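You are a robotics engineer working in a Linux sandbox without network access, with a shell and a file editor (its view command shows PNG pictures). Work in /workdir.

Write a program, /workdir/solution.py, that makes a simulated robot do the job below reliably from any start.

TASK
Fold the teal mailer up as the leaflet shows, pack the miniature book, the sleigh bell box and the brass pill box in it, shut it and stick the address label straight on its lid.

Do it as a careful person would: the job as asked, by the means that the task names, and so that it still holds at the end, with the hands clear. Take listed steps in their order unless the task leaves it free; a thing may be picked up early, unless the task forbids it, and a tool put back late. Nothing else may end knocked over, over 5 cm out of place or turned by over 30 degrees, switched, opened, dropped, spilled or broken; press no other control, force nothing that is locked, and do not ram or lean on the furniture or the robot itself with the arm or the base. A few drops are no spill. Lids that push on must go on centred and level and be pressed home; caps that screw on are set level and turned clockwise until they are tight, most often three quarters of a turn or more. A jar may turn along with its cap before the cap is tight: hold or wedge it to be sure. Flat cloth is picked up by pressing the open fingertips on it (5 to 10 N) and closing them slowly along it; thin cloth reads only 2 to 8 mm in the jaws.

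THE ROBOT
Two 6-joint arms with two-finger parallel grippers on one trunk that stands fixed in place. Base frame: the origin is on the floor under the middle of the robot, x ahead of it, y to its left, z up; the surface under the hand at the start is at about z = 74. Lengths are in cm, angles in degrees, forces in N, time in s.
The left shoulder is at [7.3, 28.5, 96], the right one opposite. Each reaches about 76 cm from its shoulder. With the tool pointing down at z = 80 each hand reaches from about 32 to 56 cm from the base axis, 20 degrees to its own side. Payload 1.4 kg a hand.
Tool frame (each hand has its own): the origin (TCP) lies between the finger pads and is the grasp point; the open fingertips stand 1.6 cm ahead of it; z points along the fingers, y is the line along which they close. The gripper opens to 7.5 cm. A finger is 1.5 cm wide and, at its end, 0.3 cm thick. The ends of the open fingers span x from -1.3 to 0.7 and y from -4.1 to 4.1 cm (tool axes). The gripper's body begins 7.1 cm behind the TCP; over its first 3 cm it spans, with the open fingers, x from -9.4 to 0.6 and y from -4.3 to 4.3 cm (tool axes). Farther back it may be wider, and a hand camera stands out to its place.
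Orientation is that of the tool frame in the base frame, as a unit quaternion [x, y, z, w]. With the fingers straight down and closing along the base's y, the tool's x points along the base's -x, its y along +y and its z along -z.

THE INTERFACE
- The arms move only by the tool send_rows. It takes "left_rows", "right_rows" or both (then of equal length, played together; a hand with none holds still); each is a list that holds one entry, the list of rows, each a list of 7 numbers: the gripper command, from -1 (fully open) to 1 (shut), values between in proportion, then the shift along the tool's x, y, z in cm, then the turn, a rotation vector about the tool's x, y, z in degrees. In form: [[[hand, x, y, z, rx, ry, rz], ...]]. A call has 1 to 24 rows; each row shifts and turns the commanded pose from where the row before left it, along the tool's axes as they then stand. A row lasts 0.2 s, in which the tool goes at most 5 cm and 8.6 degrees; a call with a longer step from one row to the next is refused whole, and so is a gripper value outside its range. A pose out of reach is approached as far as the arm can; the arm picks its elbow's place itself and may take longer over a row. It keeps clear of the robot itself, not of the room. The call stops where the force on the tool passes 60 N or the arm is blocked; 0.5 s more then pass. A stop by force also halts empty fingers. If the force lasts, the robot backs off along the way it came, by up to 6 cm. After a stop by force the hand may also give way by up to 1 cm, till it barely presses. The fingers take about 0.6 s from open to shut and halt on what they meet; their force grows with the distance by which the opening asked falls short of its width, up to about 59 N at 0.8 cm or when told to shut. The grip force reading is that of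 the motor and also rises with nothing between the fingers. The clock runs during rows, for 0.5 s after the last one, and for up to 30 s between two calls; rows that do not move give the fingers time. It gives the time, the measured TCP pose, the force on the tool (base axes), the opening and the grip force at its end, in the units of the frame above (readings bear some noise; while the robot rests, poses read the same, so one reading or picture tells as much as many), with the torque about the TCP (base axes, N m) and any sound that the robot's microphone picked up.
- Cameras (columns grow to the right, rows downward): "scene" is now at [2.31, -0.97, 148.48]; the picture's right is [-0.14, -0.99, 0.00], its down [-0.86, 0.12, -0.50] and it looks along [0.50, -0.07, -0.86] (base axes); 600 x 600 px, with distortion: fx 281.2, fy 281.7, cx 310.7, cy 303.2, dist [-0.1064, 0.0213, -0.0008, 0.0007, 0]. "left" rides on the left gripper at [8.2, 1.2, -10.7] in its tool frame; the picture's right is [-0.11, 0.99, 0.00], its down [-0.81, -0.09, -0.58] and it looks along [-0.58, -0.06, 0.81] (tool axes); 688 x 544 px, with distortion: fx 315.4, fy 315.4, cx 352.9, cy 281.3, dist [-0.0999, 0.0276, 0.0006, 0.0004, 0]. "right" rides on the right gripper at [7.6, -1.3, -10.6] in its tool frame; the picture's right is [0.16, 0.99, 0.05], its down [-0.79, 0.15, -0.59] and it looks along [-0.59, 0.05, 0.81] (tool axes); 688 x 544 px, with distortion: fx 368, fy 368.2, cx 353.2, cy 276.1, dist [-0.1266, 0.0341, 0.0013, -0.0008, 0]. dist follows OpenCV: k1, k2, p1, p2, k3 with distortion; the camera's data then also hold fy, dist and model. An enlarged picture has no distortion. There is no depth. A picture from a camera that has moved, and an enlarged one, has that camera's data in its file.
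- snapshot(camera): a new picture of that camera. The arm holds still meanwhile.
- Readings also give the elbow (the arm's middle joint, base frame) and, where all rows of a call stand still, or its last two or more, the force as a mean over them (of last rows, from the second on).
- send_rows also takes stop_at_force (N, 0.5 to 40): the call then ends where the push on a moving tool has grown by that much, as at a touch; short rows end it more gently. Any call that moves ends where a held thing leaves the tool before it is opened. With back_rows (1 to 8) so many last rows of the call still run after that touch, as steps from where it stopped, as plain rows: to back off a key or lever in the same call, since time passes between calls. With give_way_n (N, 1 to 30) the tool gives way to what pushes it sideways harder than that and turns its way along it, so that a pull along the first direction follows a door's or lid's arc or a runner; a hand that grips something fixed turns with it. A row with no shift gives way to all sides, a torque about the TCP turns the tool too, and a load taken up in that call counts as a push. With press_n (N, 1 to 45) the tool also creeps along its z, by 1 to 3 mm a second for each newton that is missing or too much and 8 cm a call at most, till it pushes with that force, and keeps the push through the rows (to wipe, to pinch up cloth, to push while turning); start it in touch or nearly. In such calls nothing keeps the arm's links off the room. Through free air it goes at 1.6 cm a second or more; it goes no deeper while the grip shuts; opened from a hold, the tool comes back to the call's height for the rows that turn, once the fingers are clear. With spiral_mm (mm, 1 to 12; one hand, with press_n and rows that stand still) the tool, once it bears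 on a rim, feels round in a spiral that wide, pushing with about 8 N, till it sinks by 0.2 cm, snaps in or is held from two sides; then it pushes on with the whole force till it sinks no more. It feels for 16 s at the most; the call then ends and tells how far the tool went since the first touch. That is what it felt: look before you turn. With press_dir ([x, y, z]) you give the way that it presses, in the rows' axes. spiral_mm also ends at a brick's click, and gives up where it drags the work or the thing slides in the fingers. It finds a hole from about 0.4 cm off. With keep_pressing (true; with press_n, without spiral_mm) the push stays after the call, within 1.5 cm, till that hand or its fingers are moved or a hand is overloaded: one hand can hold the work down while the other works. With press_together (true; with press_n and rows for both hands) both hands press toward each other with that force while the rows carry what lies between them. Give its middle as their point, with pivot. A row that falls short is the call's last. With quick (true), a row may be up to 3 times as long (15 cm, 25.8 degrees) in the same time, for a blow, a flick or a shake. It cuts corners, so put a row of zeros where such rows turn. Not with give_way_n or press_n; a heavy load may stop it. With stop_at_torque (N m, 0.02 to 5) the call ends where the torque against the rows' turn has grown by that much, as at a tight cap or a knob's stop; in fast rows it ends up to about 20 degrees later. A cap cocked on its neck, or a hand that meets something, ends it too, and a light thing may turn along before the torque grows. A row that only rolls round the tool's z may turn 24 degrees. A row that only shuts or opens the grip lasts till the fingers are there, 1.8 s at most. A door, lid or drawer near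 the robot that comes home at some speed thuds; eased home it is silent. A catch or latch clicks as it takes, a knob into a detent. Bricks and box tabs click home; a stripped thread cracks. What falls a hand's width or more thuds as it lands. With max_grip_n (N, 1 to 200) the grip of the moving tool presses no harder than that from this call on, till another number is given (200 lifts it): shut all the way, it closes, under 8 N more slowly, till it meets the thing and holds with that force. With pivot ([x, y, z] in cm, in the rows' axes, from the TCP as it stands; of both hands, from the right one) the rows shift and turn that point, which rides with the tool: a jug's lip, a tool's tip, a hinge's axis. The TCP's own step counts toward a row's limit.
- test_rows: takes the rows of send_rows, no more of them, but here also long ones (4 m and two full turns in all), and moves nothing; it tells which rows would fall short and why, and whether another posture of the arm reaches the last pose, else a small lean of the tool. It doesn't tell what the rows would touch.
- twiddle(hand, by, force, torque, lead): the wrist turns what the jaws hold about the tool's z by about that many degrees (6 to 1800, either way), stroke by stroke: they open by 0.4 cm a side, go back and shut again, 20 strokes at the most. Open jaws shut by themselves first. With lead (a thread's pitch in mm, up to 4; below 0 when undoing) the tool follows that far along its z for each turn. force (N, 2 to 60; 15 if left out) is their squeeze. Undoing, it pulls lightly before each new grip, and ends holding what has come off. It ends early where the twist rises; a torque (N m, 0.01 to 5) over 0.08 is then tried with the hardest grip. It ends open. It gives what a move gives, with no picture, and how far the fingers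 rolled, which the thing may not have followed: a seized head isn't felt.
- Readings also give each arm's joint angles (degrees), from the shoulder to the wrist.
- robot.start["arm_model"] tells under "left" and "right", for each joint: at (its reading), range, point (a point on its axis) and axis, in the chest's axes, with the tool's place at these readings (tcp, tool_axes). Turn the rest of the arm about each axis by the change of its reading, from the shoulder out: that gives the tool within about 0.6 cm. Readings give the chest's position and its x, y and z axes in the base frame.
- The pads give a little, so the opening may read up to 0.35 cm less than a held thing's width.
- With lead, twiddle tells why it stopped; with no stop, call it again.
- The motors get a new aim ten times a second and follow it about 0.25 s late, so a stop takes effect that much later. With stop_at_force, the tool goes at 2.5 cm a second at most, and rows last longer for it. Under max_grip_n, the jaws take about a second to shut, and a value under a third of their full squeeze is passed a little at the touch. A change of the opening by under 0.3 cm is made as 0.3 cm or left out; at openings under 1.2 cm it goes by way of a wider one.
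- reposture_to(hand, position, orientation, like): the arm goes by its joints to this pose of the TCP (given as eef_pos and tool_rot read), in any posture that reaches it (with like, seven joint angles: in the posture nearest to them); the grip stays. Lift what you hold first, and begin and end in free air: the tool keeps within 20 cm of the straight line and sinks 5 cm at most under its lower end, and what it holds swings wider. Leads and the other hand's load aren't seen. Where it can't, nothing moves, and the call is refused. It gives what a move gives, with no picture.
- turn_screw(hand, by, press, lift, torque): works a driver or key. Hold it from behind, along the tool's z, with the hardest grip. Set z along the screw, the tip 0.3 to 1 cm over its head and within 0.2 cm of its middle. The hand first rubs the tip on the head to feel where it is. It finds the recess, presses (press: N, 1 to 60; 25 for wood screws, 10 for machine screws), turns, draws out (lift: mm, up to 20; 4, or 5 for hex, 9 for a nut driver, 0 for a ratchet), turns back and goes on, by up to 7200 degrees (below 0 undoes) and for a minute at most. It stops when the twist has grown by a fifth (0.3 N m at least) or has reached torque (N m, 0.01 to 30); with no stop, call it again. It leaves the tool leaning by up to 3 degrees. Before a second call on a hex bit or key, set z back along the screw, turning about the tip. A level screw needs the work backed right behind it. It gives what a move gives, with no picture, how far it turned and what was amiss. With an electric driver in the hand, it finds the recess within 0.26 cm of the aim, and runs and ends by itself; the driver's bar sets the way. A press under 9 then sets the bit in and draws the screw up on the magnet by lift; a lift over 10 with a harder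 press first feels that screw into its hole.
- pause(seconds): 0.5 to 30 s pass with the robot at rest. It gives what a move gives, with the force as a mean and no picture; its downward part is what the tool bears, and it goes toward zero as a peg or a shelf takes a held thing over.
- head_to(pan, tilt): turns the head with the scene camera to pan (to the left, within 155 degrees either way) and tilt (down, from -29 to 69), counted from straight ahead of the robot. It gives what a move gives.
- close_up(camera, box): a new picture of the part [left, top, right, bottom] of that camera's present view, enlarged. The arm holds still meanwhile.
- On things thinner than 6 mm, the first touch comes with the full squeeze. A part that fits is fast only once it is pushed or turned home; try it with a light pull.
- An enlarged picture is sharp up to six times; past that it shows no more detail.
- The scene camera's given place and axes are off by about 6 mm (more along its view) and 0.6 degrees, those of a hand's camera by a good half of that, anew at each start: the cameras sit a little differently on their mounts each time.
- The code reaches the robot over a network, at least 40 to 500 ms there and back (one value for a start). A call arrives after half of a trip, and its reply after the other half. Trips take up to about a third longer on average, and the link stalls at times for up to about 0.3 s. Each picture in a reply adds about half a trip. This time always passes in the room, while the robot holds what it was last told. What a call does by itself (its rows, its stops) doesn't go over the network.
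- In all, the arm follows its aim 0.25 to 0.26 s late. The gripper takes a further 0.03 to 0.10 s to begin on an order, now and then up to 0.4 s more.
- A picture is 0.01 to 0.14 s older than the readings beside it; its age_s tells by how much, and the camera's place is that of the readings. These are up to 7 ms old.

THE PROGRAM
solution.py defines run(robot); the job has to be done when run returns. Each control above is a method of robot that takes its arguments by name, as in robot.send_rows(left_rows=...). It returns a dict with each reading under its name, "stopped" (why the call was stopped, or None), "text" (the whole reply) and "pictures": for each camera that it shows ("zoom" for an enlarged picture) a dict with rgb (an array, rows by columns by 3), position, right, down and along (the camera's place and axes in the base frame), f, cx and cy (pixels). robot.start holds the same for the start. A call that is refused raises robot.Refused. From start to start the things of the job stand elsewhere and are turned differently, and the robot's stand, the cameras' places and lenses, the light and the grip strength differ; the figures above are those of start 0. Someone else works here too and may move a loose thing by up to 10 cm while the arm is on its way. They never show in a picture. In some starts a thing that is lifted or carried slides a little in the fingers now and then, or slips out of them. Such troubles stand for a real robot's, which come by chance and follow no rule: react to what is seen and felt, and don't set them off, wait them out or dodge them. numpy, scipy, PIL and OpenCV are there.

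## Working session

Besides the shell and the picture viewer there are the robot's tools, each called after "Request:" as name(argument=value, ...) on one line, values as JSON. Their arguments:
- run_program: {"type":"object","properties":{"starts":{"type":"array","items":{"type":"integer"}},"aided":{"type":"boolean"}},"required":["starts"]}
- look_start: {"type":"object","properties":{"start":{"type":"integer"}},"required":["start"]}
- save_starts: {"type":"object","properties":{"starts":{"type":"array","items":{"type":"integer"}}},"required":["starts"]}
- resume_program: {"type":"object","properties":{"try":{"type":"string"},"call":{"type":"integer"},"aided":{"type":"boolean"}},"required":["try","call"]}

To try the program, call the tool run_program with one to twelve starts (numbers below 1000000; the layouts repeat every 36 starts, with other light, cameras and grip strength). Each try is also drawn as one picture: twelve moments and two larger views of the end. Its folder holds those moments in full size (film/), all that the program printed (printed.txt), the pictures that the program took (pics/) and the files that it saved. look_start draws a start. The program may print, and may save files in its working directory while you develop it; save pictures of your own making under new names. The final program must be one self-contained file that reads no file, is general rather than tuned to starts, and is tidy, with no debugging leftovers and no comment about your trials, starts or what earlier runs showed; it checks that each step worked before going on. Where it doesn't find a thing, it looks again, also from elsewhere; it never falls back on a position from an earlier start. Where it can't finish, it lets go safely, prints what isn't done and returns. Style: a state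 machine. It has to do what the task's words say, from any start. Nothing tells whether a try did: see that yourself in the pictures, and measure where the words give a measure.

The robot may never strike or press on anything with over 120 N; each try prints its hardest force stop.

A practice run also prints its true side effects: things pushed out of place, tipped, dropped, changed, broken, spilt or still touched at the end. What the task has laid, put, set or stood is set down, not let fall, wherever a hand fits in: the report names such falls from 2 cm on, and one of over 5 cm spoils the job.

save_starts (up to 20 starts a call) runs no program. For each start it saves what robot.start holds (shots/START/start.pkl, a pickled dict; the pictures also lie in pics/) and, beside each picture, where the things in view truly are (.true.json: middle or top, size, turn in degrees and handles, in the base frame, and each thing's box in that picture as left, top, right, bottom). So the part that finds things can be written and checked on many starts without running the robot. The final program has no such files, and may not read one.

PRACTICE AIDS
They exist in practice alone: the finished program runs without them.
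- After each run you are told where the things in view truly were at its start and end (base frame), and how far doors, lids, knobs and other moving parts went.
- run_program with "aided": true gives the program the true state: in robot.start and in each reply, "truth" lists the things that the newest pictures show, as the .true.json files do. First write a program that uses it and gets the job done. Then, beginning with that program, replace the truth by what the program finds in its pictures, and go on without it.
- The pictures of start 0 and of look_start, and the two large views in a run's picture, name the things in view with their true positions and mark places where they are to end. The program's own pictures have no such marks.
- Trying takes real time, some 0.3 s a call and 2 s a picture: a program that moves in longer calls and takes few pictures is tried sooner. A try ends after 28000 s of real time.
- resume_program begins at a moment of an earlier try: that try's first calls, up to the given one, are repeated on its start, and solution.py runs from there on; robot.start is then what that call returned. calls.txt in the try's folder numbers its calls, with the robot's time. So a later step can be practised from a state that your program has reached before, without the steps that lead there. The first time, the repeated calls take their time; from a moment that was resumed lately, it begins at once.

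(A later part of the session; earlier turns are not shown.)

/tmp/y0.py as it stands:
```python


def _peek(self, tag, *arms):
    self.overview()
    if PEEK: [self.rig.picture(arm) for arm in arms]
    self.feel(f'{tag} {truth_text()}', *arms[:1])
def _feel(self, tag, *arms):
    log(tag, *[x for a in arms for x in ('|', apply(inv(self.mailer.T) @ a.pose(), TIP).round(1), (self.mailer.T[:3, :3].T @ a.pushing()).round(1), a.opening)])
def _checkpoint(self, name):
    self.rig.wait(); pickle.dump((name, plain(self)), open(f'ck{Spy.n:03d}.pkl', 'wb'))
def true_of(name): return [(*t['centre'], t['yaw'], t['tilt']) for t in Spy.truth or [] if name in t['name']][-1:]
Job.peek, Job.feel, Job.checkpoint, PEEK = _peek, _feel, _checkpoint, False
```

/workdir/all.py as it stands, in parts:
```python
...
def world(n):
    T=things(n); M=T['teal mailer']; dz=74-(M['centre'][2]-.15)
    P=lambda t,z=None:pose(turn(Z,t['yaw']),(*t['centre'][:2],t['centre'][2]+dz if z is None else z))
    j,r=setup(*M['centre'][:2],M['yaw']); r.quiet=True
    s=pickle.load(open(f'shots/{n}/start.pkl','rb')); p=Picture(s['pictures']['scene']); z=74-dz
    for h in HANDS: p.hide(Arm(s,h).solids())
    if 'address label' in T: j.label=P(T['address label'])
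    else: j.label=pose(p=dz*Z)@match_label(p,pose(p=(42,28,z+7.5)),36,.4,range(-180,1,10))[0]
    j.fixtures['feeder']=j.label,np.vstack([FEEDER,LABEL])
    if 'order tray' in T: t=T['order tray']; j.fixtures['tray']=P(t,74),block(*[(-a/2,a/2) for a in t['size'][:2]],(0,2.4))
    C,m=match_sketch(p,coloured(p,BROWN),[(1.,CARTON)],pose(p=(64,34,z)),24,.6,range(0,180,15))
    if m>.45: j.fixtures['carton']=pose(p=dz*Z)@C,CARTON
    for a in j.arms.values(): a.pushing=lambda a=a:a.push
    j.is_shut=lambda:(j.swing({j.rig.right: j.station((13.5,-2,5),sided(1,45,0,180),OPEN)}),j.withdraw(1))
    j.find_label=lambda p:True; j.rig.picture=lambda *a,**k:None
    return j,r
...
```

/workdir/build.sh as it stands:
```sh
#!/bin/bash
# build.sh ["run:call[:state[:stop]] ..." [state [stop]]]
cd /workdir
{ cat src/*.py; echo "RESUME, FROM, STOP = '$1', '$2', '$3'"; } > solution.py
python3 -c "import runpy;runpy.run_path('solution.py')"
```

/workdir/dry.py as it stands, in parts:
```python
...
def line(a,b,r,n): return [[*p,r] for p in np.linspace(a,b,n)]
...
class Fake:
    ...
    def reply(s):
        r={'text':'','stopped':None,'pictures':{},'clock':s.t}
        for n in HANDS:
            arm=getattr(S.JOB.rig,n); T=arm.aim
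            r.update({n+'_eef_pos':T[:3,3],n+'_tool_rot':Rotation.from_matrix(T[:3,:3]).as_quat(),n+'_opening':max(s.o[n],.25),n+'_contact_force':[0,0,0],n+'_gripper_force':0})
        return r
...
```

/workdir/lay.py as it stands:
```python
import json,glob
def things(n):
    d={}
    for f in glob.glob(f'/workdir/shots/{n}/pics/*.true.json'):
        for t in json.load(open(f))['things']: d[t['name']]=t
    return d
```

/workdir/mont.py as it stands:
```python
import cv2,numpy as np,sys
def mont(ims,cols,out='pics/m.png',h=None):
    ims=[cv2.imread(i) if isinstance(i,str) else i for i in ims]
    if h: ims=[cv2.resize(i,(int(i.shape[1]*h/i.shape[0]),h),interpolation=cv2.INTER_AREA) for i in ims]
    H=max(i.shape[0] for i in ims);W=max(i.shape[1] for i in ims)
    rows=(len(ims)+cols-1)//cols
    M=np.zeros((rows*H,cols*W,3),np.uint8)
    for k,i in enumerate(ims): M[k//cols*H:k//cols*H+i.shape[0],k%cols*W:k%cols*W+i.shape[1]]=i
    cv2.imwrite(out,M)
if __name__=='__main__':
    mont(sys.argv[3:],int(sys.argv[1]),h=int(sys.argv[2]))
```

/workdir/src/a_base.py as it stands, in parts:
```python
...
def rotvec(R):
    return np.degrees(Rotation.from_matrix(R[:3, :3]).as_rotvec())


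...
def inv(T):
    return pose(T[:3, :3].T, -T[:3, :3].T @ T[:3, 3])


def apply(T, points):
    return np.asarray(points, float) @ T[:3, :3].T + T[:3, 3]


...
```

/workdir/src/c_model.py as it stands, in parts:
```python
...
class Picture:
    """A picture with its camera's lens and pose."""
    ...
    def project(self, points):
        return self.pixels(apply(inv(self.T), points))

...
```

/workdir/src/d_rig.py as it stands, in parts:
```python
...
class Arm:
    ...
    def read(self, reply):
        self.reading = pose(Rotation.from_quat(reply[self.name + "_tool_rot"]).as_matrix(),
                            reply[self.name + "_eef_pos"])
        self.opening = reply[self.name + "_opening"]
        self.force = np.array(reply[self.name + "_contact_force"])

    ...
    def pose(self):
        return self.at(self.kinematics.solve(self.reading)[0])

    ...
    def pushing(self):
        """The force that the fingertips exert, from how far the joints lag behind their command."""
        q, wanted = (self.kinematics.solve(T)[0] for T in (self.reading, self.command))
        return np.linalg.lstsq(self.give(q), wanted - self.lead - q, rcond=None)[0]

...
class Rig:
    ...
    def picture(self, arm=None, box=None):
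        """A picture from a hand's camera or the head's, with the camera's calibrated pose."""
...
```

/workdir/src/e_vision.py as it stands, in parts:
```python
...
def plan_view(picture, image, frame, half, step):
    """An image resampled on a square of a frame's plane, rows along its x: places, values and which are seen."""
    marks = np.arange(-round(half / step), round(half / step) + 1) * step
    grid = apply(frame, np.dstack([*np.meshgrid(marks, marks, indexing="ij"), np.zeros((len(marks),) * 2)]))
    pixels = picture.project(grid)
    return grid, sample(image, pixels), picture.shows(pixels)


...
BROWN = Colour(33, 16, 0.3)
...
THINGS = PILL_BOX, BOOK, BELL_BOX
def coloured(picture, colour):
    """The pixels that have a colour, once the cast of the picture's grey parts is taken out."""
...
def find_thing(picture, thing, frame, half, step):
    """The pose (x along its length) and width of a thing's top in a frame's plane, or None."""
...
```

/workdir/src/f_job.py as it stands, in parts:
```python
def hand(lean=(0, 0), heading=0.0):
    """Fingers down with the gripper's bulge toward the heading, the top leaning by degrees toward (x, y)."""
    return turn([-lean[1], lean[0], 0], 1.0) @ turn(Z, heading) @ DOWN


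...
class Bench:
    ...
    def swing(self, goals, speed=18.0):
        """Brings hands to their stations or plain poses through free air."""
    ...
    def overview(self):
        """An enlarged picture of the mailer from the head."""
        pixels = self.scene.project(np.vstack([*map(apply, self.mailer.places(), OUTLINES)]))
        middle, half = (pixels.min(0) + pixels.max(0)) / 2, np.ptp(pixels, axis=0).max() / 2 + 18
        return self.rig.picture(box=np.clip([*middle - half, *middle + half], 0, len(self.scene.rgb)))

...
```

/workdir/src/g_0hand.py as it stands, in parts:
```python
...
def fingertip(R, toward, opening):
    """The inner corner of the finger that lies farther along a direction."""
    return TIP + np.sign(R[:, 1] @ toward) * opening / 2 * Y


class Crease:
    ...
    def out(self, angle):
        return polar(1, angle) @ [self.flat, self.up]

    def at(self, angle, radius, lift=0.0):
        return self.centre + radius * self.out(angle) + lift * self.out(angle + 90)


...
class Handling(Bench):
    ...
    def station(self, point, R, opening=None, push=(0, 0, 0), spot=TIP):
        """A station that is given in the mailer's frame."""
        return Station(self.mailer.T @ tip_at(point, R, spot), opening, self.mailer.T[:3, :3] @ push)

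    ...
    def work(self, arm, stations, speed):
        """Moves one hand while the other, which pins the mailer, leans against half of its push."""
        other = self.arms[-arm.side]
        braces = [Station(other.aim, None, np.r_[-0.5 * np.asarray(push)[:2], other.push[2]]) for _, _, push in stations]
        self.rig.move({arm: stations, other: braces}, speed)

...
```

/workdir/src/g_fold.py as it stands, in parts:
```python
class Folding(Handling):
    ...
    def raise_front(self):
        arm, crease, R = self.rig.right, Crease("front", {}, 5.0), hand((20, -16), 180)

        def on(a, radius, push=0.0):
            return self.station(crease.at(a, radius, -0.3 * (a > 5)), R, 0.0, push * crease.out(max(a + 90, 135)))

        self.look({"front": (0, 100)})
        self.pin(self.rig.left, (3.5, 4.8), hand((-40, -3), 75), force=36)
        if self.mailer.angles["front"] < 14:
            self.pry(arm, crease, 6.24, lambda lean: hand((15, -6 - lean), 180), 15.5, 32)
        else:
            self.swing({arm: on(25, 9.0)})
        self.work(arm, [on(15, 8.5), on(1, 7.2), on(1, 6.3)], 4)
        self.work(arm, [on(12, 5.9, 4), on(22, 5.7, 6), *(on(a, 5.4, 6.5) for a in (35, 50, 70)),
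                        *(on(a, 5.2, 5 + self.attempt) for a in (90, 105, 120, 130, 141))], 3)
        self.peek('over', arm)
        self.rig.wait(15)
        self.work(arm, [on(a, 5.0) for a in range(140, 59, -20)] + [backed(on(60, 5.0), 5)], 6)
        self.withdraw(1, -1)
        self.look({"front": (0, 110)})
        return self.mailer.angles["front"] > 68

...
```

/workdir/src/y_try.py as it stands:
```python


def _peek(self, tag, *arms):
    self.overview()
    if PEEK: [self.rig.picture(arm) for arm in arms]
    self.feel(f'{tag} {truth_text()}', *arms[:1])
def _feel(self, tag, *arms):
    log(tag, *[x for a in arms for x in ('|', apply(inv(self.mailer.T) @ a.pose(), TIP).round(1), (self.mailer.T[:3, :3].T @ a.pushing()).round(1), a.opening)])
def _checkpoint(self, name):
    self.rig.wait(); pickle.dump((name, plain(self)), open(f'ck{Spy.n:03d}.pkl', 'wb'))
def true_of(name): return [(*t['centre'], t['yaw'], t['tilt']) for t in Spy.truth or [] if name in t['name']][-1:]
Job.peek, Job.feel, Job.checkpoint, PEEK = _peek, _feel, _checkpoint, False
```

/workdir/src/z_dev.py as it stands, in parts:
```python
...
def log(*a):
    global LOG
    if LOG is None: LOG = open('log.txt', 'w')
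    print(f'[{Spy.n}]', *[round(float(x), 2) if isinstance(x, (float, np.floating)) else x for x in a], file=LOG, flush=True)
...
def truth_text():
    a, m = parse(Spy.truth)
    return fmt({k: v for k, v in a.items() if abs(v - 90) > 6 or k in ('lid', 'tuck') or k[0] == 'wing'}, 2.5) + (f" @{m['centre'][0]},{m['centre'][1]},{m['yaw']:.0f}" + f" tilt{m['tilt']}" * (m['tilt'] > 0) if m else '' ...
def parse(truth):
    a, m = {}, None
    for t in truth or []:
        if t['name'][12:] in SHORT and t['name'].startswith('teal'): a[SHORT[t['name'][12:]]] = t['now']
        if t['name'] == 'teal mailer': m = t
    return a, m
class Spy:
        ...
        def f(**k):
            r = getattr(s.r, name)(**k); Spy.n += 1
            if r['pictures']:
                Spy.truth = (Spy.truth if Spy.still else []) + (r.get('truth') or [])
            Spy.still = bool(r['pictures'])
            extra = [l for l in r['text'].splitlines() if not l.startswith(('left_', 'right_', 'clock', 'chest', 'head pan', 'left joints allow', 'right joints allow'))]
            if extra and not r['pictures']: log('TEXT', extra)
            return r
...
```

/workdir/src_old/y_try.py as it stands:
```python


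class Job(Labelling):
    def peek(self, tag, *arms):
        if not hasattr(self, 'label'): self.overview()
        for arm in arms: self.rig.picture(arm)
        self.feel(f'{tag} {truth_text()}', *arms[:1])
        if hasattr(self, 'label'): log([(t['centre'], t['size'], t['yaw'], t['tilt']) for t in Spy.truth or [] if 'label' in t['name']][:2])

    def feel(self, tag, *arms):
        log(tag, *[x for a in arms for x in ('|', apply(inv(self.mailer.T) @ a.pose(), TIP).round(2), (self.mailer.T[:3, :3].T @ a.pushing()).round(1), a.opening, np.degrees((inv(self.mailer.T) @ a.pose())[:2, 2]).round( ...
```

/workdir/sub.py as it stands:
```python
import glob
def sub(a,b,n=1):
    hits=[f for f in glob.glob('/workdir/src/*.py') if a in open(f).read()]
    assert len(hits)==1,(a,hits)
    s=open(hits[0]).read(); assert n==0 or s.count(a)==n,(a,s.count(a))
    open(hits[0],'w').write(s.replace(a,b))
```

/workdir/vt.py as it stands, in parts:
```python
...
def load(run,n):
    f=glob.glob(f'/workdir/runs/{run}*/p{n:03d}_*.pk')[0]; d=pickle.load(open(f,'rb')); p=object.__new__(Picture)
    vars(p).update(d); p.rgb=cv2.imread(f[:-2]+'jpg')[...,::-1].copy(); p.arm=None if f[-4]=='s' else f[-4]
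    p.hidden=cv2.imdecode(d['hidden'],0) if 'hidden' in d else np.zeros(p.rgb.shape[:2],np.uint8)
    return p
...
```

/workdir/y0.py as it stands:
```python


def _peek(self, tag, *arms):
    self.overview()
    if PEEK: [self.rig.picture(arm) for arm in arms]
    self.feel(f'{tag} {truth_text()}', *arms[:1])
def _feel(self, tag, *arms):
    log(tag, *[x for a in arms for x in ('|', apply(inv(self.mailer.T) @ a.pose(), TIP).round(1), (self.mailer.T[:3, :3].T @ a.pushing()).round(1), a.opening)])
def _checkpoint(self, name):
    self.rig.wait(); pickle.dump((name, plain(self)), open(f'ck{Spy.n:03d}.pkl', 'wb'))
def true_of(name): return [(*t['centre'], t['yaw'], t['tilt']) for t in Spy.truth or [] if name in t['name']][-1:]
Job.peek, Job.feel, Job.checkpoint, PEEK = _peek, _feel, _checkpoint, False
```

```bash
cd /workdir && python3 - <<'EOF'
from sub import sub
sub("'head pan', 'left joints","'head pan', 'stops so far', 'left joints")
sub('hand((-40, -3), 75), force=36)','hand((-40, -3), 75), force=28)')
EOF
cp y0.py src/y_try.py; cat >> src/y_try.py <<'EOF'
def _pry(self, arm, crease, length, leaning, force, angle):
        low = crease.centre * [1, 1, 0] - 0.1 * Z
        def edge(out, up, inward=0.0, down=0.0):
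            return self.station(low + out * crease.flat + up * Z, R, 3.0, -inward * crease.flat - down * Z, spot)
        def lifted(a, out, share):
            push = share * (force * min(0.25, 0.017 * a) * crease.out(a + 90) - thrust * crease.out(a))
            return self.station(crease.at(a, out, -0.12), R, 3.0, push, spot)
        def show(tag, pic=False):
            self.overview(); T = inv(self.mailer.T) @ arm.pose()
            if pic:
                c = self.rig.left; p = self.rig.picture(c); px = p.project(apply(self.mailer.T, crease.at(0, length))); self.rig.picture(c, [*px - 57, *px + 57])
                p = self.rig.picture(arm); px = p.project(apply(arm.pose(), spot)); self.rig.picture(arm, [*px - 70, *px + 70])
            log(tag, parse(Spy.truth)[0].get('front'), truth_text(), apply(T, spot), rotvec(T[:3, :3] @ R.T), self.mailer.T[:3, :3].T @ arm.pushing())
        for lean, thrust in ((0, 14),):
            R = leaning(lean)
            spot, radius = fingertip(R, crease.flat, 3.0), length - 0.06 * thrust
            self.swing({arm: edge(length + 1.0, 4.0)})
            self.work(arm, [edge(length + 0.8, 0.4)], 3); show('air')
            self.work(arm, [edge(length + 0.6, 0.0, 0, 1)], 3); show('down', 1)
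            self.work(arm, [edge(length - 0.2, 0.0, 2.5, down) for down in (1, 1, 1, 2)], 1.5); show('touch')
            self.work(arm, [edge(radius, 0, thrust, down) for down in (3, 3)], 3); show('pushed', 1)
            self.work(arm, [edge(radius, 0, thrust, down) for down in (2, 1, 0)], 3); show('0')
            for a in (2, 4, 6, 9, 12, 15, 20):
                self.work(arm, [lifted(a, radius, 1)], 0.8); show(a, a == 4)
        raise SystemError
Job.pry = _pry
EOF
./build.sh "073_start2:95 073_start30:105" '' 'back wall'
```

```text
(no output)
```

Request:
resume_program(try="073_start30", call=105, aided=true)

```text
start 30: the program ran to its end; ended at 302 s after 73 calls; force stops 0; side effects: none; picture: runs/082_start30/film.png
truly, at the start (base frame, cm): teal mailer middle [46.1, 16.1, 74.9], turned -76.0 degrees; miniature book middle [51.2, -30.6, 76.2], turned -57.0 degrees; teal mailer inside top [46.4, 16.2, 75.1], turned -76.0 degrees; sleigh bell box middle [42.7, -18.9, 76.4], turned -75.0 degrees; brass pill box middle [46.9, -25.6, 76.2], turned 125.0 degrees; address label middle [32.1, 45.2, 82.3], turned -84.0 degrees; label feeder middle [35.8, 45.5, 78.5], turned -84.0 degrees; teal mailer right front ear middle [40.4, 2.1, 74.9], turned to -0.0 degrees (shut 90.0, open 0.0); order tray middle [46.4, -25.3, 75.4], turned 30.0 degrees; teal mailer left inner wall middle [41.2, 35.4, 74.9], turned to 0.0 degrees (shut 90.0, open 0.0); teal mailer right inner wall middle [50.9, -3.3, 74.9], turned to 0.0 degrees (shut 90.0, open 0.0); teal mailer left wall top middle [42.0, 32.0, 74.9], turned to 0.0 degrees (shut 90.0, open 0.0); teal mailer right wall top middle [50.1, 0.1, 74.9], turned to 0.0 degrees (shut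 90.0, open 0.0); teal mailer left front ear middle [34.5, 25.6, 74.9], turned to -0.0 degrees (shut 90.0, open 0.0); teal mailer right outer wall middle [49.2, 3.5, 74.9], turned to -0.0 degrees (shut 90.0, open 0.0); teal mailer left outer wall middle [42.9, 28.7, 74.9], turned to -0.0 degrees (shut 90.0, open 0.0)
truly, at the end (base frame, cm): teal mailer middle [40.9, 10.7, 74.9], turned -91.0 degrees; miniature book middle [51.2, -31.9, 76.2], turned -55.0 degrees; teal mailer inside top [41.3, 10.7, 75.1], turned -91.0 degrees; sleigh bell box middle [42.4, -20.5, 76.4], turned -74.0 degrees; brass pill box middle [46.8, -27.1, 76.2], turned 126.0 degrees; address label middle [32.1, 45.2, 82.3], turned -84.0 degrees; label feeder middle [35.8, 45.5, 78.5], turned -84.0 degrees; teal mailer left inner wall middle [41.1, 30.6, 74.9], turned to -0.0 degrees (shut 90.0, open 0.0); mailing carton front flap middle [59.1, 50.0, 84.5], turned to 6.0 degrees (shut -90.0, open 60.0); teal mailer left wall top middle [41.1, 27.1, 74.9], turned to -0.0 degrees (shut 90.0, open 0.0); teal mailer left front ear middle [32.1, 22.9, 74.9], turned to 0.0 degrees (shut 90.0, open 0.0); order tray middle [46.3, -26.9, 75.4], turned 31.0 degrees; teal mailer left outer wall middle [41.0, 23.7, 74.9], turned to 0.0 degrees (shut 90.0, open 0.0); mailing carton right flap middle [63.6, 40.3, 84.1], turned to 5.0 degrees (shut -90.0, open 60.0); teal mailer left back ear middle [49.9, 22.7, 74.9], turned to 0.0 degrees (shut 90.0, open 0.0); mailing carton left flap middle [67.4, 56.9, 84.1], turned to 7.0 degrees (shut -90.0, open 60.0)
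truly, parts that move: teal mailer right front ear turns from 90 (shut) to 0 (open) degrees: -0 at the start, -0 to -0 on the way, 0 at the end; teal mailer left inner wall turns from 90 (shut) to 0 (open) degrees: 0 at the start, 0 to 0 on the way, -0 at the end; teal mailer right inner wall turns from 90 (shut) to 0 (open) degrees: 0 at the start, 0 to 0 on the way, 0 at the end; teal mailer left wall top turns from 90 (shut) to 0 (open) degrees: 0 at the start, 0 to 0 on the way, -0 at the end; teal mailer right wall top turns from 90 (shut) to 0 (open) degrees: 0 at the start, 0 to 0 on the way, 0 at the end; teal mailer left front ear turns from 90 (shut) to 0 (open) degrees: -0 at the start, -0 to -0 on the way, 0 at the end; teal mailer right outer wall turns from 90 (shut) to 0 (open) degrees: -0 at the start, -0 to -0 on the way, -0 at the end; teal mailer left outer wall turns from 90 (shut) to 0 (open) degrees: -0 at the start, -0 to -0 on the way, 0 at the end
Trouble trying to raise the front wall: -284 is not a number from 0 to 544
Trouble trying to raise the front wall: -273 is not a number from 0 to 544
Trouble trying to raise the front wall: -273 is not a number from 0 to 544
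Trouble trying to raise the front wall: -256 is not a number from 0 to 544
Not done: raise the front wall
```

```bash
cd /workdir; ./lx 082_start30 | head -16; python3 mont.py 3 380 $(ls runs/082_start30/p*_l.jpg | awk 'NR%2==0') $(ls runs/082_start30/p*_r.jpg | awk 'NR%2==0')
```

```text
[105] STATE raise the front wall 
[106] LOOK [41.9 10. ] -89.8 front=-1 430/432 @42.1,10.3,-89
[113] air 0.0 @42.1,10.2,-89 [5.03 -13.12 0.31] [-0.18 0.19 -0.13] [0.16 0.11 -0.15]
[116] TROUBLE ['raise_front:1253', '_pry:1983', 'show:1975', '_picture:2029', 'picture:492', 'f:2019', 'call:68', '_answer:54'] -284 is not a number f
[122] STATE raise the front wall 1
[123] LOOK [41.6 10.1] -90.1 front=-1 428/432 @41.8,10.4,-90
[130] air 0.0 @41.8,10.4,-90 [5.03 -13.16 0.25] [-0.22 -0.09 -0.05] [-0. 0.11 0.04]
[133] TROUBLE ['raise_front:1253', '_pry:1983', 'show:1975', '_picture:2029', 'picture:492', 'f:2019', 'call:68', '_answer:54'] -273 is not a number f
[139] STATE raise the front wall 2
[140] LOOK [41.3 10.2] -90.5 front=-1 430/432 @41.5,10.5,-90
[147] air 0.0 @41.5,10.5,-90 [4.87 -13.07 0.31] [-0.11 0.12 -0.02] [0.06 0.1 -0.01]
[150] TROUBLE ['raise_front:1253', '_pry:1983', 'show:1975', '_picture:2029', 'picture:492', 'f:2019', 'call:68', '_answer:54'] -273 is not a number f
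[156] STATE raise the front wall 3
[157] LOOK [41.1 10.2] -90.7 front=-0 432/432 @41.2,10.5,-90
[164] air 0.0 @41.2,10.4,-90 [5.02 -13.05 0.44] [-0.21 0.04 -0.24] [-0.3 0.34 -0.87]
[167] TROUBLE ['raise_front:1253', '_pry:1983', 'show:1975', '_picture:2029', 'picture:492', 'f:2019', 'call:68', '_answer:54'] -256 is not a number fls: cannot access 'runs/082_start30/p*_r.jpg': No such file or directory
```

View /workdir/pics/m.png

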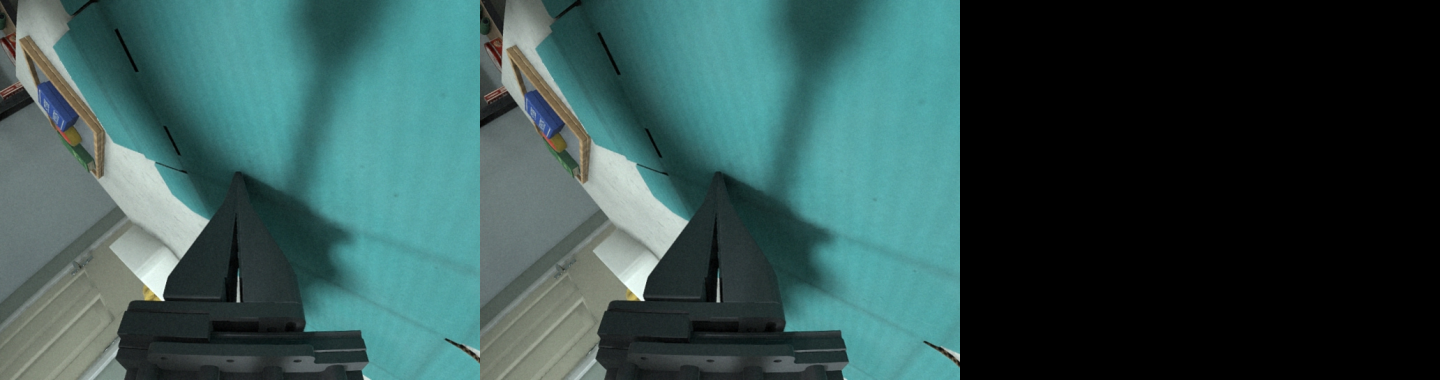

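```bash
cd /workdir && python3 - <<'EOF'
s=open('src/y_try.py').read()
s=s.replace("R, 3.0,","R, 7.0,").replace("crease.flat, 3.0)","crease.flat, 7.0)").replace("((0, 14),)","((1, 12),)")
s='\n'.join(l for l in s.split('\n') if 'c = self.rig.left' not in l)
open('src/y_try.py','w').write(s)
EOF
./build.sh "073_start2:95 073_start30:105" '' 'back wall'
```

```text
(no output)
```

Request:
resume_program(try="073_start30", call=105, aided=true)

```text
start 30: the program ran to its end; ended at 189 s after 36 calls; force stops 0; side effects: order box is still touched; picture: runs/083_start30/film.png
truly, at the start (base frame, cm): teal mailer middle [46.1, 16.1, 74.9], turned -76.0 degrees; miniature book middle [51.2, -30.6, 76.2], turned -57.0 degrees; teal mailer inside top [46.4, 16.2, 75.1], turned -76.0 degrees; sleigh bell box middle [42.7, -18.9, 76.4], turned -75.0 degrees; brass pill box middle [46.9, -25.6, 76.2], turned 125.0 degrees; address label middle [32.1, 45.2, 82.3], turned -84.0 degrees; label feeder middle [35.8, 45.5, 78.5], turned -84.0 degrees; teal mailer right front ear middle [40.4, 2.1, 74.9], turned to -0.0 degrees (shut 90.0, open 0.0); order tray middle [46.4, -25.3, 75.4], turned 30.0 degrees; teal mailer left inner wall middle [41.2, 35.4, 74.9], turned to 0.0 degrees (shut 90.0, open 0.0); teal mailer right inner wall middle [50.9, -3.3, 74.9], turned to 0.0 degrees (shut 90.0, open 0.0); teal mailer left wall top middle [42.0, 32.0, 74.9], turned to 0.0 degrees (shut 90.0, open 0.0); teal mailer right wall top middle [50.1, 0.1, 74.9], turned to 0.0 degrees (shut 90.0, open 0.0); teal mailer left front ear middle [34.5, 25.6, 74.9], turned to -0.0 degrees (shut 90.0, open 0.0); teal mailer right outer wall middle [49.2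, 3.5, 74.9], turned to -0.0 degrees (shut 90.0, open 0.0); teal mailer left outer wall middle [42.9, 28.7, 74.9], turned to -0.0 degrees (shut 90.0, open 0.0)
truly, at the end (base frame, cm): teal mailer middle [42.6, 10.0, 74.9], turned -86.0 degrees; teal mailer inside top [43.0, 10.0, 75.1], turned -86.0 degrees; sleigh bell box middle [42.4, -20.5, 76.4], turned -74.0 degrees; address label middle [32.1, 45.2, 82.3], turned -84.0 degrees; teal mailer back wall middle [51.6, 10.5, 74.9], turned to 0.0 degrees (shut 90.0, open 0.0); teal mailer right outer wall middle [43.4, -3.0, 74.9], turned to 0.1 degrees (shut 90.0, open 0.0); teal mailer right back ear middle [52.3, -1.6, 74.9], turned to 0.1 degrees (shut 90.0, open 0.0); teal mailer front wall middle [33.6, 9.4, 74.9], turned to 0.0 degrees (shut 90.0, open 0.0); teal mailer right front ear middle [34.5, -2.7, 74.9], turned to 0.0 degrees (shut 90.0, open 0.0); teal mailer right wall top middle [43.7, -6.5, 74.9], turned to -0.0 degrees (shut 90.0, open 0.0); teal mailer lid middle [60.5, 11.1, 74.9], turned to -0.0 degrees (shut 90.0, open 0.0); teal mailer left back ear middle [50.7, 22.6, 74.9], turned to 0.1 degrees (shut 90.0, open 0.0); teal mailer left outer wall middle [41.7, 22.9, 74.9], turned to 0.2 degrees (shut 90.0, open 0.0); teal mailer right inner wall middle [43.9, -9.9, 74.9], turned to -0.0 degrees (shut 90.0, open 0.0); teal mailer right lid wing middle [61.3, 0.1, 74.9], turned to 0.0 degrees (shut 90.0, open 0.0); teal mailer left lid wing middle [59.8, 22.1, 74.9], turned to 0.0 degrees (shut 90.0, open 0.0)
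truly, parts that move: teal mailer right front ear turns from 90 (shut) to 0 (open) degrees: -0 at the start, -0 to -0 on the way, 0 at the end; teal mailer left inner wall turns from 90 (shut) to 0 (open) degrees: 0 at the start, 0 to 0 on the way, -0 at the end; teal mailer right inner wall turns from 90 (shut) to 0 (open) degrees: 0 at the start, 0 to 0 on the way, -0 at the end; teal mailer left wall top turns from 90 (shut) to 0 (open) degrees: 0 at the start, 0 to 0 on the way, 0 at the end; teal mailer right wall top turns from 90 (shut) to 0 (open) degrees: 0 at the start, 0 to 0 on the way, -0 at the end; teal mailer left front ear turns from 90 (shut) to 0 (open) degrees: -0 at the start, -0 to -0 on the way, 0 at the end; teal mailer right outer wall turns from 90 (shut) to 0 (open) degrees: -0 at the start, -0 to 0.1 on the way, 0.1 at the end; teal mailer left outer wall turns from 90 (shut) to 0 (open) degrees: -0 at the start, -0 to 0.2 on the way, 0.2 at the end
```

```bash
cd /workdir; ./lx 083_start30 | head -16; python3 mont.py 3 380 $(ls runs/083_start30/p*_r.jpg | awk 'NR%2==0')
```

```text
[105] STATE raise the front wall 
[106] LOOK [41.9 10. ] -89.8 front=-1 430/432 @42.1,10.3,-89
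[113] air 0.0 @42.1,10.2,-89 [5.03 -13.06 0.32] [-0.02 0.27 0.61] [0.3 -0.04 0.01]
[117] down 0.0 @42.1,10.2,-89 [5.28 -13.15 -0.23] [-0.41 -0.2 0.43] [0.15 0.16 -0.68]
[119] touch -0.0 @42.1,10.2,-89 [5.44 -12.59 -0.17] [-1.52 -0.92 0.17] [-0.59 3.76 -2.64]
[123] pushed 0.0 @42.8,10.0,-86 [6.32 -11.39 -0.14] [-1.21 -1.52 -0.62] [-1.03 12.42 -3.72]
[125] 0 0.0 @42.8,10.0,-86 [6.17 -11.14 -0.02] [-0.54 -1.55 -0.35] [-1.37 12.43 -1.34]
[127] 2 0.0 @42.8,10.0,-86 [6.06 -11.09 0.08] [-0.63 -1.47 -0.5 ] [-0.94 12.13 0.02]
[131] 4 -0.0 @42.8,10.0,-86 [4.72 -5.62 1.56] [9.06 2.08 -3.15] [0.43 0.23 3.16]
[133] 6 0.0 @42.7,10.0,-86 [3.77 -3.21 3.39] [14.54 4.57 -4.07] [0.07 0.74 -0.16]
[135] 9 0.0 @42.6,10.0,-86 [3.69 -3.06 3.67] [14.97 4.83 -4.1 ] [0.44 0.18 0.32]
[137] 12 0.0 @42.6,10.0,-86 [3.77 -2.95 3.85] [15.02 4.74 -4.03] [0.63 -0.06 0.92]
[139] 15 0.0 @42.6,10.0,-86 [3.75 -2.69 4.42] [15.52 4.77 -4.07] [0.18 0.35 0.12]
[141] 20 0.0 @42.6,10.0,-86 [4.1 -2.89 4.28] [15.01 4.1 -3.96] [0.52 -0.15 0.53]
[141] Traceback (most recent call last):
 File "solution.py", line 2057, in run
```

View /workdir/pics/m.png

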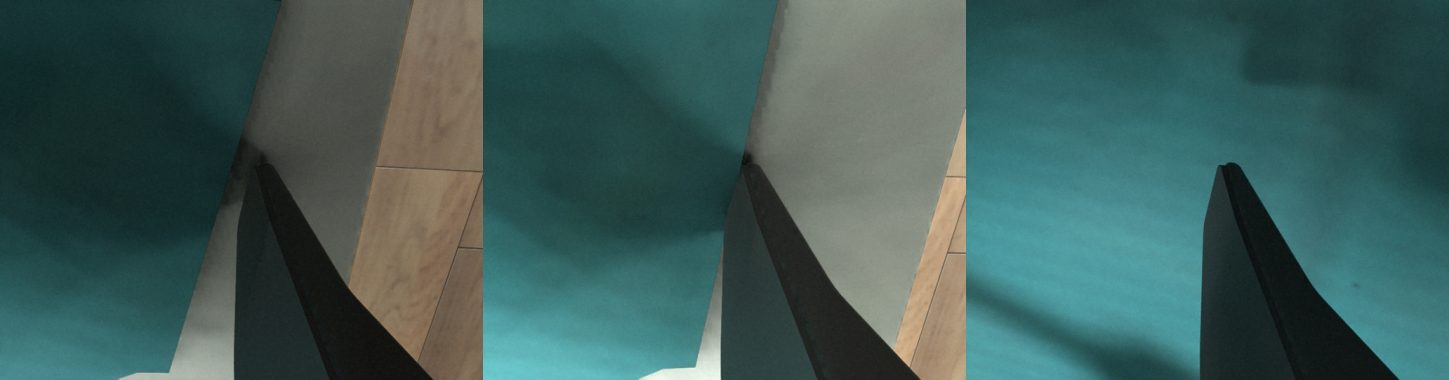

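```bash
cd /workdir && python3 - <<'EOF'
from sub import sub
sub("hand((15, -6 - lean), 180)","hand((12, -6 - lean), 195)")
s=open('src/y_try.py').read()
s=s.replace("show('down', 1)","show('down')").replace("show('pushed', 1)","show('pushed')").replace("show(a, a == 4)","show(a)").replace("(2, 4, 6, 9, 12, 15, 20)","(2, 5, 9, 13, 17, 22, 27, 33)").replace("((1, 12),)","((0, 10),)")
open('src/y_try.py','w').write(s)
EOF
./build.sh "073_start2:95 073_start30:105" '' 'back wall'
```

```text
(no output)
```

Request:
resume_program(try="073_start30", call=105, aided=true)

```text
start 30: the program ran to its end; ended at 192 s after 32 calls; force stops 0; side effects: order box is still touched; picture: runs/084_start30/film.png
truly, at the start (base frame, cm): teal mailer middle [46.1, 16.1, 74.9], turned -76.0 degrees; miniature book middle [51.2, -30.6, 76.2], turned -57.0 degrees; teal mailer inside top [46.4, 16.2, 75.1], turned -76.0 degrees; sleigh bell box middle [42.7, -18.9, 76.4], turned -75.0 degrees; brass pill box middle [46.9, -25.6, 76.2], turned 125.0 degrees; address label middle [32.1, 45.2, 82.3], turned -84.0 degrees; label feeder middle [35.8, 45.5, 78.5], turned -84.0 degrees; teal mailer right front ear middle [40.4, 2.1, 74.9], turned to -0.0 degrees (shut 90.0, open 0.0); order tray middle [46.4, -25.3, 75.4], turned 30.0 degrees; teal mailer left inner wall middle [41.2, 35.4, 74.9], turned to 0.0 degrees (shut 90.0, open 0.0); teal mailer right inner wall middle [50.9, -3.3, 74.9], turned to 0.0 degrees (shut 90.0, open 0.0); teal mailer left wall top middle [42.0, 32.0, 74.9], turned to 0.0 degrees (shut 90.0, open 0.0); teal mailer right wall top middle [50.1, 0.1, 74.9], turned to 0.0 degrees (shut 90.0, open 0.0); teal mailer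 left front ear middle [34.5, 25.6, 74.9], turned to -0.0 degrees (shut 90.0, open 0.0); teal mailer right outer wall middle [49.2, 3.5, 74.9], turned to -0.0 degrees (shut 90.0, open 0.0); teal mailer left outer wall middle [42.9, 28.7, 74.9], turned to -0.0 degrees (shut 90.0, open 0.0)
truly, at the end (base frame, cm): teal mailer middle [42.2, 10.2, 74.9], turned -89.0 degrees; teal mailer inside top [42.6, 10.2, 75.1], turned -89.0 degrees; sleigh bell box middle [42.4, -20.5, 76.4], turned -74.0 degrees; address label middle [32.1, 45.2, 82.3], turned -84.0 degrees; teal mailer back wall middle [51.3, 10.4, 74.9], turned to 0.0 degrees (shut 90.0, open 0.0); teal mailer right back ear middle [51.4, -1.8, 74.9], turned to 0.0 degrees (shut 90.0, open 0.0); teal mailer right outer wall middle [42.5, -2.8, 74.9], turned to 0.0 degrees (shut 90.0, open 0.0); teal mailer front wall middle [33.2, 10.0, 74.9], turned to 0.1 degrees (shut 90.0, open 0.0); teal mailer right front ear middle [33.6, -2.1, 74.9], turned to 0.0 degrees (shut 90.0, open 0.0); teal mailer lid middle [60.2, 10.5, 74.9], turned to -0.0 degrees (shut 90.0, open 0.0); teal mailer right wall top middle [42.6, -6.3, 74.9], turned to 0.0 degrees (shut 90.0, open 0.0); teal mailer left back ear middle [50.9, 22.5, 74.9], turned to 0.0 degrees (shut 90.0, open 0.0); teal mailer right lid wing middle [60.5, -0.5, 74.9], turned to 0.0 degrees (shut 90.0, open 0.0); teal mailer left outer wall middle [41.9, 23.2, 74.9], turned to 0.1 degrees (shut 90.0, open 0.0); teal mailer right inner wall middle [42.6, -9.7, 74.9], turned to 0.0 degrees (shut 90.0, open 0.0); teal mailer left lid wing middle [60.0, 21.6, 74.9], turned to 0.0 degrees (shut 90.0, open 0.0)
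truly, parts that move: teal mailer right front ear turns from 90 (shut) to 0 (open) degrees: -0 at the start, -0 to -0 on the way, 0 at the end; teal mailer left inner wall turns from 90 (shut) to 0 (open) degrees: 0 at the start, 0 to 0 on the way, -0 at the end; teal mailer right inner wall turns from 90 (shut) to 0 (open) degrees: 0 at the start, 0 to 0 on the way, 0 at the end; teal mailer left wall top turns from 90 (shut) to 0 (open) degrees: 0 at the start, 0 to 0 on the way, 0 at the end; teal mailer right wall top turns from 90 (shut) to 0 (open) degrees: 0 at the start, 0 to 0 on the way, 0 at the end; teal mailer left front ear turns from 90 (shut) to 0 (open) degrees: -0 at the start, -0 to -0 on the way, 0 at the end; teal mailer right outer wall turns from 90 (shut) to 0 (open) degrees: -0 at the start, -0 to -0 on the way, 0 at the end; teal mailer left outer wall turns from 90 (shut) to 0 (open) degrees: -0 at the start, -0 to 0.1 on the way, 0.1 at the end
```

Request:
resume_program(try="073_start2", call=95, aided=true)

```text
start 2: the program ran to its end; ended at 181 s after 32 calls; force stops 0; side effects: order box is still touched; picture: runs/085_start2/film.png
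truly, at the start (base frame, cm): teal mailer middle [29.7, -0.2, 73.2], turned -109.0 degrees; miniature book middle [26.6, -33.2, 74.5], turned 117.0 degrees; teal mailer inside top [30.1, -0.3, 73.4], turned -109.0 degrees; sleigh bell box middle [34.2, -44.3, 74.7], turned 20.0 degrees; brass pill box middle [31.0, -38.3, 74.5], turned 173.0 degrees; address label middle [25.1, 30.8, 80.6], turned -85.0 degrees; mailing carton left flap middle [45.9, 33.9, 82.4], turned to 7.0 degrees (shut -90.0, open 60.0); mailing carton back flap middle [52.7, 42.2, 82.9], turned to 4.0 degrees (shut -90.0, open 60.0); order tray middle [30.2, -38.5, 73.7], turned -162.0 degrees; label feeder middle [28.8, 31.1, 76.8], turned -85.0 degrees; mailing carton front flap middle [55.7, 29.6, 82.9], turned to 6.0 degrees (shut -90.0, open 60.0); mailing carton middle [54.2, 35.9, 76.2], turned 13.0 degrees; mailing carton right flap middle [62.5, 37.9, 82.4], turned to 5.0 degrees (shut -90.0, open 60.0); teal mailer right inner wall middle [23.3, -19.0, 73.2], turned to 0.0 degrees (shut 90.0, open 0.0); teal mailer right back ear middle [34.3, -14.5, 73.2], turned to 0.0 degrees (shut 90.0, open 0.0); teal mailer right wall top middle [24.4, -15.8, 73.2], turned to 0.0 degrees (shut 90.0, open 0.0)
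truly, at the end (base frame, cm): teal mailer middle [40.1, -3.6, 73.2], turned -91.0 degrees; miniature book middle [26.7, -33.2, 74.5], turned 117.0 degrees; teal mailer inside top [40.5, -3.6, 73.4], turned -91.0 degrees; brass pill box middle [31.0, -38.3, 74.5], turned 172.0 degrees; address label middle [25.1, 30.8, 80.6], turned -85.0 degrees; teal mailer back wall middle [49.2, -3.8, 73.3], turned to 0.0 degrees (shut 90.0, open 0.0); teal mailer front wall middle [31.1, -3.5, 73.3], turned to 0.0 degrees (shut 90.0, open 0.0); teal mailer right outer wall middle [39.9, -16.6, 73.3], turned to 0.1 degrees (shut 90.0, open 0.0); teal mailer lid middle [58.1, -3.9, 73.3], turned to -0.0 degrees (shut 90.0, open 0.0); teal mailer right front ear middle [31.0, -15.6, 73.3], turned to 0.0 degrees (shut 90.0, open 0.0); teal mailer right wall top middle [39.9, -20.1, 73.3], turned to 0.0 degrees (shut 90.0, open 0.0); teal mailer left back ear middle [49.2, 8.3, 73.3], turned to 0.0 degrees (shut 90.0, open 0.0); teal mailer right lid wing middle [58.0, -15.0, 73.3], turned to 0.0 degrees (shut 90.0, open 0.0); teal mailer left outer wall middle [40.3, 9.4, 73.3], turned to 0.0 degrees (shut 90.0, open 0.0); teal mailer right inner wall middle [39.8, -23.6, 73.3], turned to 0.0 degrees (shut 90.0, open 0.0); teal mailer left front ear middle [31.4, 8.6, 73.3], turned to 0.0 degrees (shut 90.0, open 0.0)
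truly, parts that move: mailing carton left flap turns from -90 (shut) to 60 (open) degrees: 7 at the start, 7 to 7 on the way, 7 at the end; mailing carton back flap turns from -90 (shut) to 60 (open) degrees: 4 at the start, 4 to 4 on the way, 4 at the end; mailing carton front flap turns from -90 (shut) to 60 (open) degrees: 6 at the start, 6 to 6 on the way, 6 at the end; mailing carton right flap turns from -90 (shut) to 60 (open) degrees: 5 at the start, 5 to 5 on the way, 5 at the end; teal mailer right inner wall turns from 90 (shut) to 0 (open) degrees: 0 at the start, 0 to 0 on the way, 0 at the end; teal mailer right back ear turns from 90 (shut) to 0 (open) degrees: 0 at the start, 0 to 0 on the way, 0 at the end; teal mailer right wall top turns from 90 (shut) to 0 (open) degrees: 0 at the start, 0 to 0 on the way, 0 at the end; teal mailer right front ear turns from 90 (shut) to 0 (open) degrees: 0 at the start, 0 to 0 on the way, 0 at the end
```

```bash
cd /workdir; ./lx 084_start30 | head -16; ./lx 085_start2 | head -16
```

```text
[105] STATE raise the front wall 
[106] LOOK [41.9 10. ] -89.8 front=-1 430/432 @42.1,10.3,-89
[113] air 0.0 @42.1,10.2,-89 [5.01 -13.14 0.32] [-0.01 0.23 0.36] [0.26 -0.03 -0.08]
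[115] down 0.0 @42.1,10.2,-89 [5.28 -13.2 -0.2 ] [-0.74 -0.23 0.34] [0.14 0.46 -0.9 ]
[117] touch -0.0 @42.1,10.2,-89 [5.49 -12.79 -0.19] [-2. -0.86 0.04] [-0.39 4.14 -2.55]
[119] pushed -0.0 @42.1,10.2,-89 [5.83 -12.32 -0.14] [-2.31 -1.23 -0.61] [-0.68 11.76 -3.98]
[121] 0 0.3 @42.2,10.2,-89 [5.83 -12.26 -0.05] [-2.34 -1.21 -0.94] [-0.91 12.03 -1.4 ]
[123] 2 0.6 @42.2,10.2,-89 [5.84 -12.21 0.07] [-2.34 -1.21 -0.94] [-0.59 11.7 -0.19]
[125] 5 2.2 @42.2,10.2,-89 [5.86 -12.21 0.28] [-2.49 -1.39 -0.86] [-0.65 11.79 0.4 ]
[127] 9 5.5 front=6 @42.2,10.2,-89 [5.88 -12.13 0.69] [-2.41 -1.44 -0.94] [-0.74 11.93 0.65]
[129] 13 7.3 front=7 @42.2,10.2,-89 [5.96 -12.07 0.95] [-2.34 -1.51 -1.03] [-0.59 11.92 1.51]
[131] 17 0.1 @42.2,10.2,-89 [4.34 -4.59 3.04] [11.39 2.94 -3.08] [0.56 -0.42 3.16]
[133] 22 0.1 @42.2,10.2,-89 [4.14 -4.37 4.09] [12.25 3.63 -2.92] [0.33 0.26 0.27]
[135] 27 0.1 @42.2,10.2,-89 [4.45 -4.48 4.13] [11.8 2.92 -3.02] [0.23 0.12 0.18]
[137] 33 0.1 @42.2,10.2,-89 [4.52 -4.47 4.42] [11.58 2.65 -2.94] [0.24 0.09 -0.59]
[137] Traceback (most recent call last):
[95] STATE raise the front wall 
[96] LOOK [40.3 -4.3] -91.0 front=-1 435/442 @40.1,-3.6,-91
[103] air 0.0 @40.1,-3.6,-91 [4.94 -13.08 0.32] [-0.08 -0.19 0.26] [-0.2 0.2 -0.51]
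[105] down 0.0 @40.1,-3.6,-91 [5.06 -13.04 -0.09] [-0.43 -0.24 0.32] [-0.16 0.48 -1.68]
[107] touch -0.0 @40.1,-3.6,-91 [5.04 -11.89 -0.02] [-0.05 -0.14 -0.2 ] [-0.28 2.75 -2.81]
[109] pushed -0.0 @40.1,-3.6,-91 [5.09 -11.56 0.01] [-0.56 0.09 -0.73] [-0.11 10.69 -4.17]
[111] 0 0.3 @40.1,-3.6,-91 [5.07 -11.5 0.06] [-0.31 0.04 -0.75] [-0.28 10.67 -1.66]
[113] 2 1.4 @40.1,-3.6,-91 [5.07 -11.51 0.23] [-0.54 -0.07 -0.73] [-0.09 10.46 -0.03]
[115] 5 4.9 front=5 @40.1,-3.6,-91 [5.05 -11.48 0.62] [-0.37 -0.04 -0.75] [-0.25 10.65 -0.63]
[117] 9 8.3 front=8 @40.1,-3.6,-91 [5.09 -11.44 0.99] [-0.46 0.02 -0.58] [-0.11 10.79 0.04]
[119] 13 12.1 front=12 @40.1,-3.6,-91 [5.05 -11.35 1.42] [-0.15 0.09 -0.84] [-0.17 10.91 0.01]
[121] 17 0.0 @40.1,-3.6,-91 [2.24 -4.25 4.76] [14.23 5.38 -1.84] [-0.51 3.55 -4.06]
[123] 22 0.0 @40.1,-3.6,-91 [2.55 -4. 4.79] [14.94 4.54 -1.45] [-0.18 1.03 -1.6 ]
[125] 27 0.0 @40.1,-3.6,-91 [2.87 -4.11 4.87] [14.34 3.98 -1.6 ] [-0.1 0.59 -0.93]
[127] 33 0.0 @40.1,-3.6,-91 [3.2 -4.12 5.13] [13.61 3.2 -1.35] [-0.41 0.81 -1.34]
[127] Traceback (most recent call last):
```

```bash
cd /workdir && cp y0.py src/y_try.py && ./build.sh && cat > te.py <<'EOF'
from dry import *
from lay import things
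from mont import mont
ims=[]
for n in range(36):
    T=things(n); M=T['teal mailer']; s=pickle.load(open(f'shots/{n}/start.pkl','rb')); p=Picture(s['pictures']['scene'])
    g,v,seen=plan_view(p,p.rgb,pose(p=(45,0,M['centre'][2]-.15)),30,.3)
    v=np.ascontiguousarray(v[::-1,::-1,::-1])
    for x in (25,30,35): r=int((75-x)/.3); cv2.line(v,(0,r),(200,r),(0,0,255) if x==30 else (0,255,255),1)
    v=v[80:].copy(); cv2.putText(v,str(n),(2,14),0,.5,(0,0,255),2); ims.append(v)
mont(ims,6)
EOF
python3 te.py
```

```text
(no output)
```

View /workdir/pics/m.png

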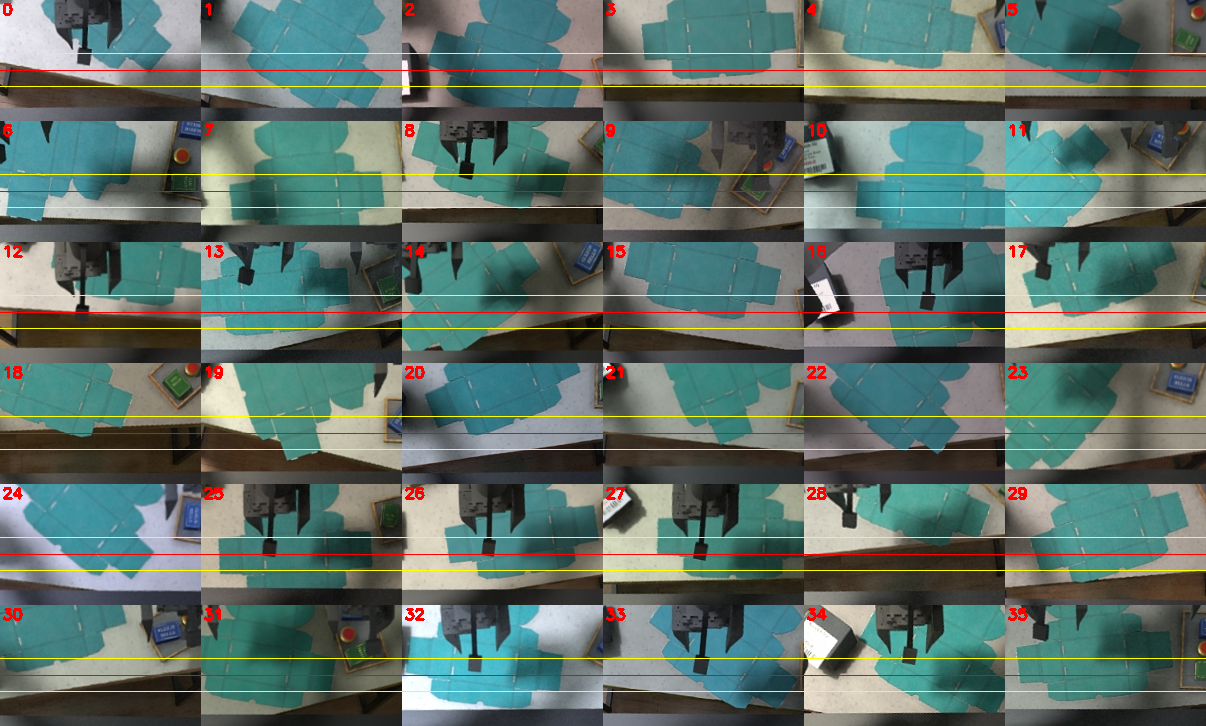

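```bash
cd /workdir && cat > pk.py <<'EOF'
from dry import *
def load(tag):
    d=pickle.load(open(tag+'.pk','rb')); p=object.__new__(Picture); p.rgb=cv2.imread(tag+'.jpg')[...,::-1].copy()
    p.T,p.focal,p.centre,p.dist=d['T'],d['focal'],d['centre'],d['dist']; p.hidden=cv2.imdecode(d['hidden'],0); p.arm=None if tag.endswith('s') else True; return p,d
EOF
cat > t6.py <<'EOF'
from pk import *
from mont import mont
ims=[]
for r in ('073_start30','073_start2','073_start6','073_start15'):
    p,d=load(f'runs/{r}/p008_s'); z=d['M'][0][2,3]; T={t['name']:t for t in d['truth']}
    for k in ('order tray','mailing carton'):
        if k not in T: T[k]={'centre':[65,48]}
        F=pose(p=(*T[k]['centre'][:2],z))
        v=plan_view(p,p.rgb,F,22,.2)[1][::-1,::-1,::-1]; b=plan_view(p,coloured(p,BROWN)*255,F,22,.2)[1][::-1,::-1]
        ims+=[v,np.dstack([b]*3)]
    print(T['mailing carton'].get('size'),T['order tray']['size'],[(f and f[0][:2,3].round(1)) for f in (find_thing(p,t,pose(p=(42,-30,z+2)),34,.25) for t in THINGS)])
mont(ims,4)
EOF
python3 t6.py
```

```text
None [13.3, 24.6, 1.2] [array([ 46.9, -25.8]), array([ 50.5, -30.3]), array([ 42.2, -19. ])]
[16.8, 12.8, 6.2] [13.9, 21.5, 1.2] [array([ 31.4, -38.9]), array([ 26.9, -33.8]), array([ 34.2, -44.6])]
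None [12.9, 22.5, 1.3] [array([ 39.1, -23.5]), array([ 31.4, -24.1]), array([ 46.5, -26.5])]
None [14.0, 23.8, 1.3] [array([ 34.4, -39.2]), array([ 30. , -32.6]), array([ 31.1, -44.8])]
```

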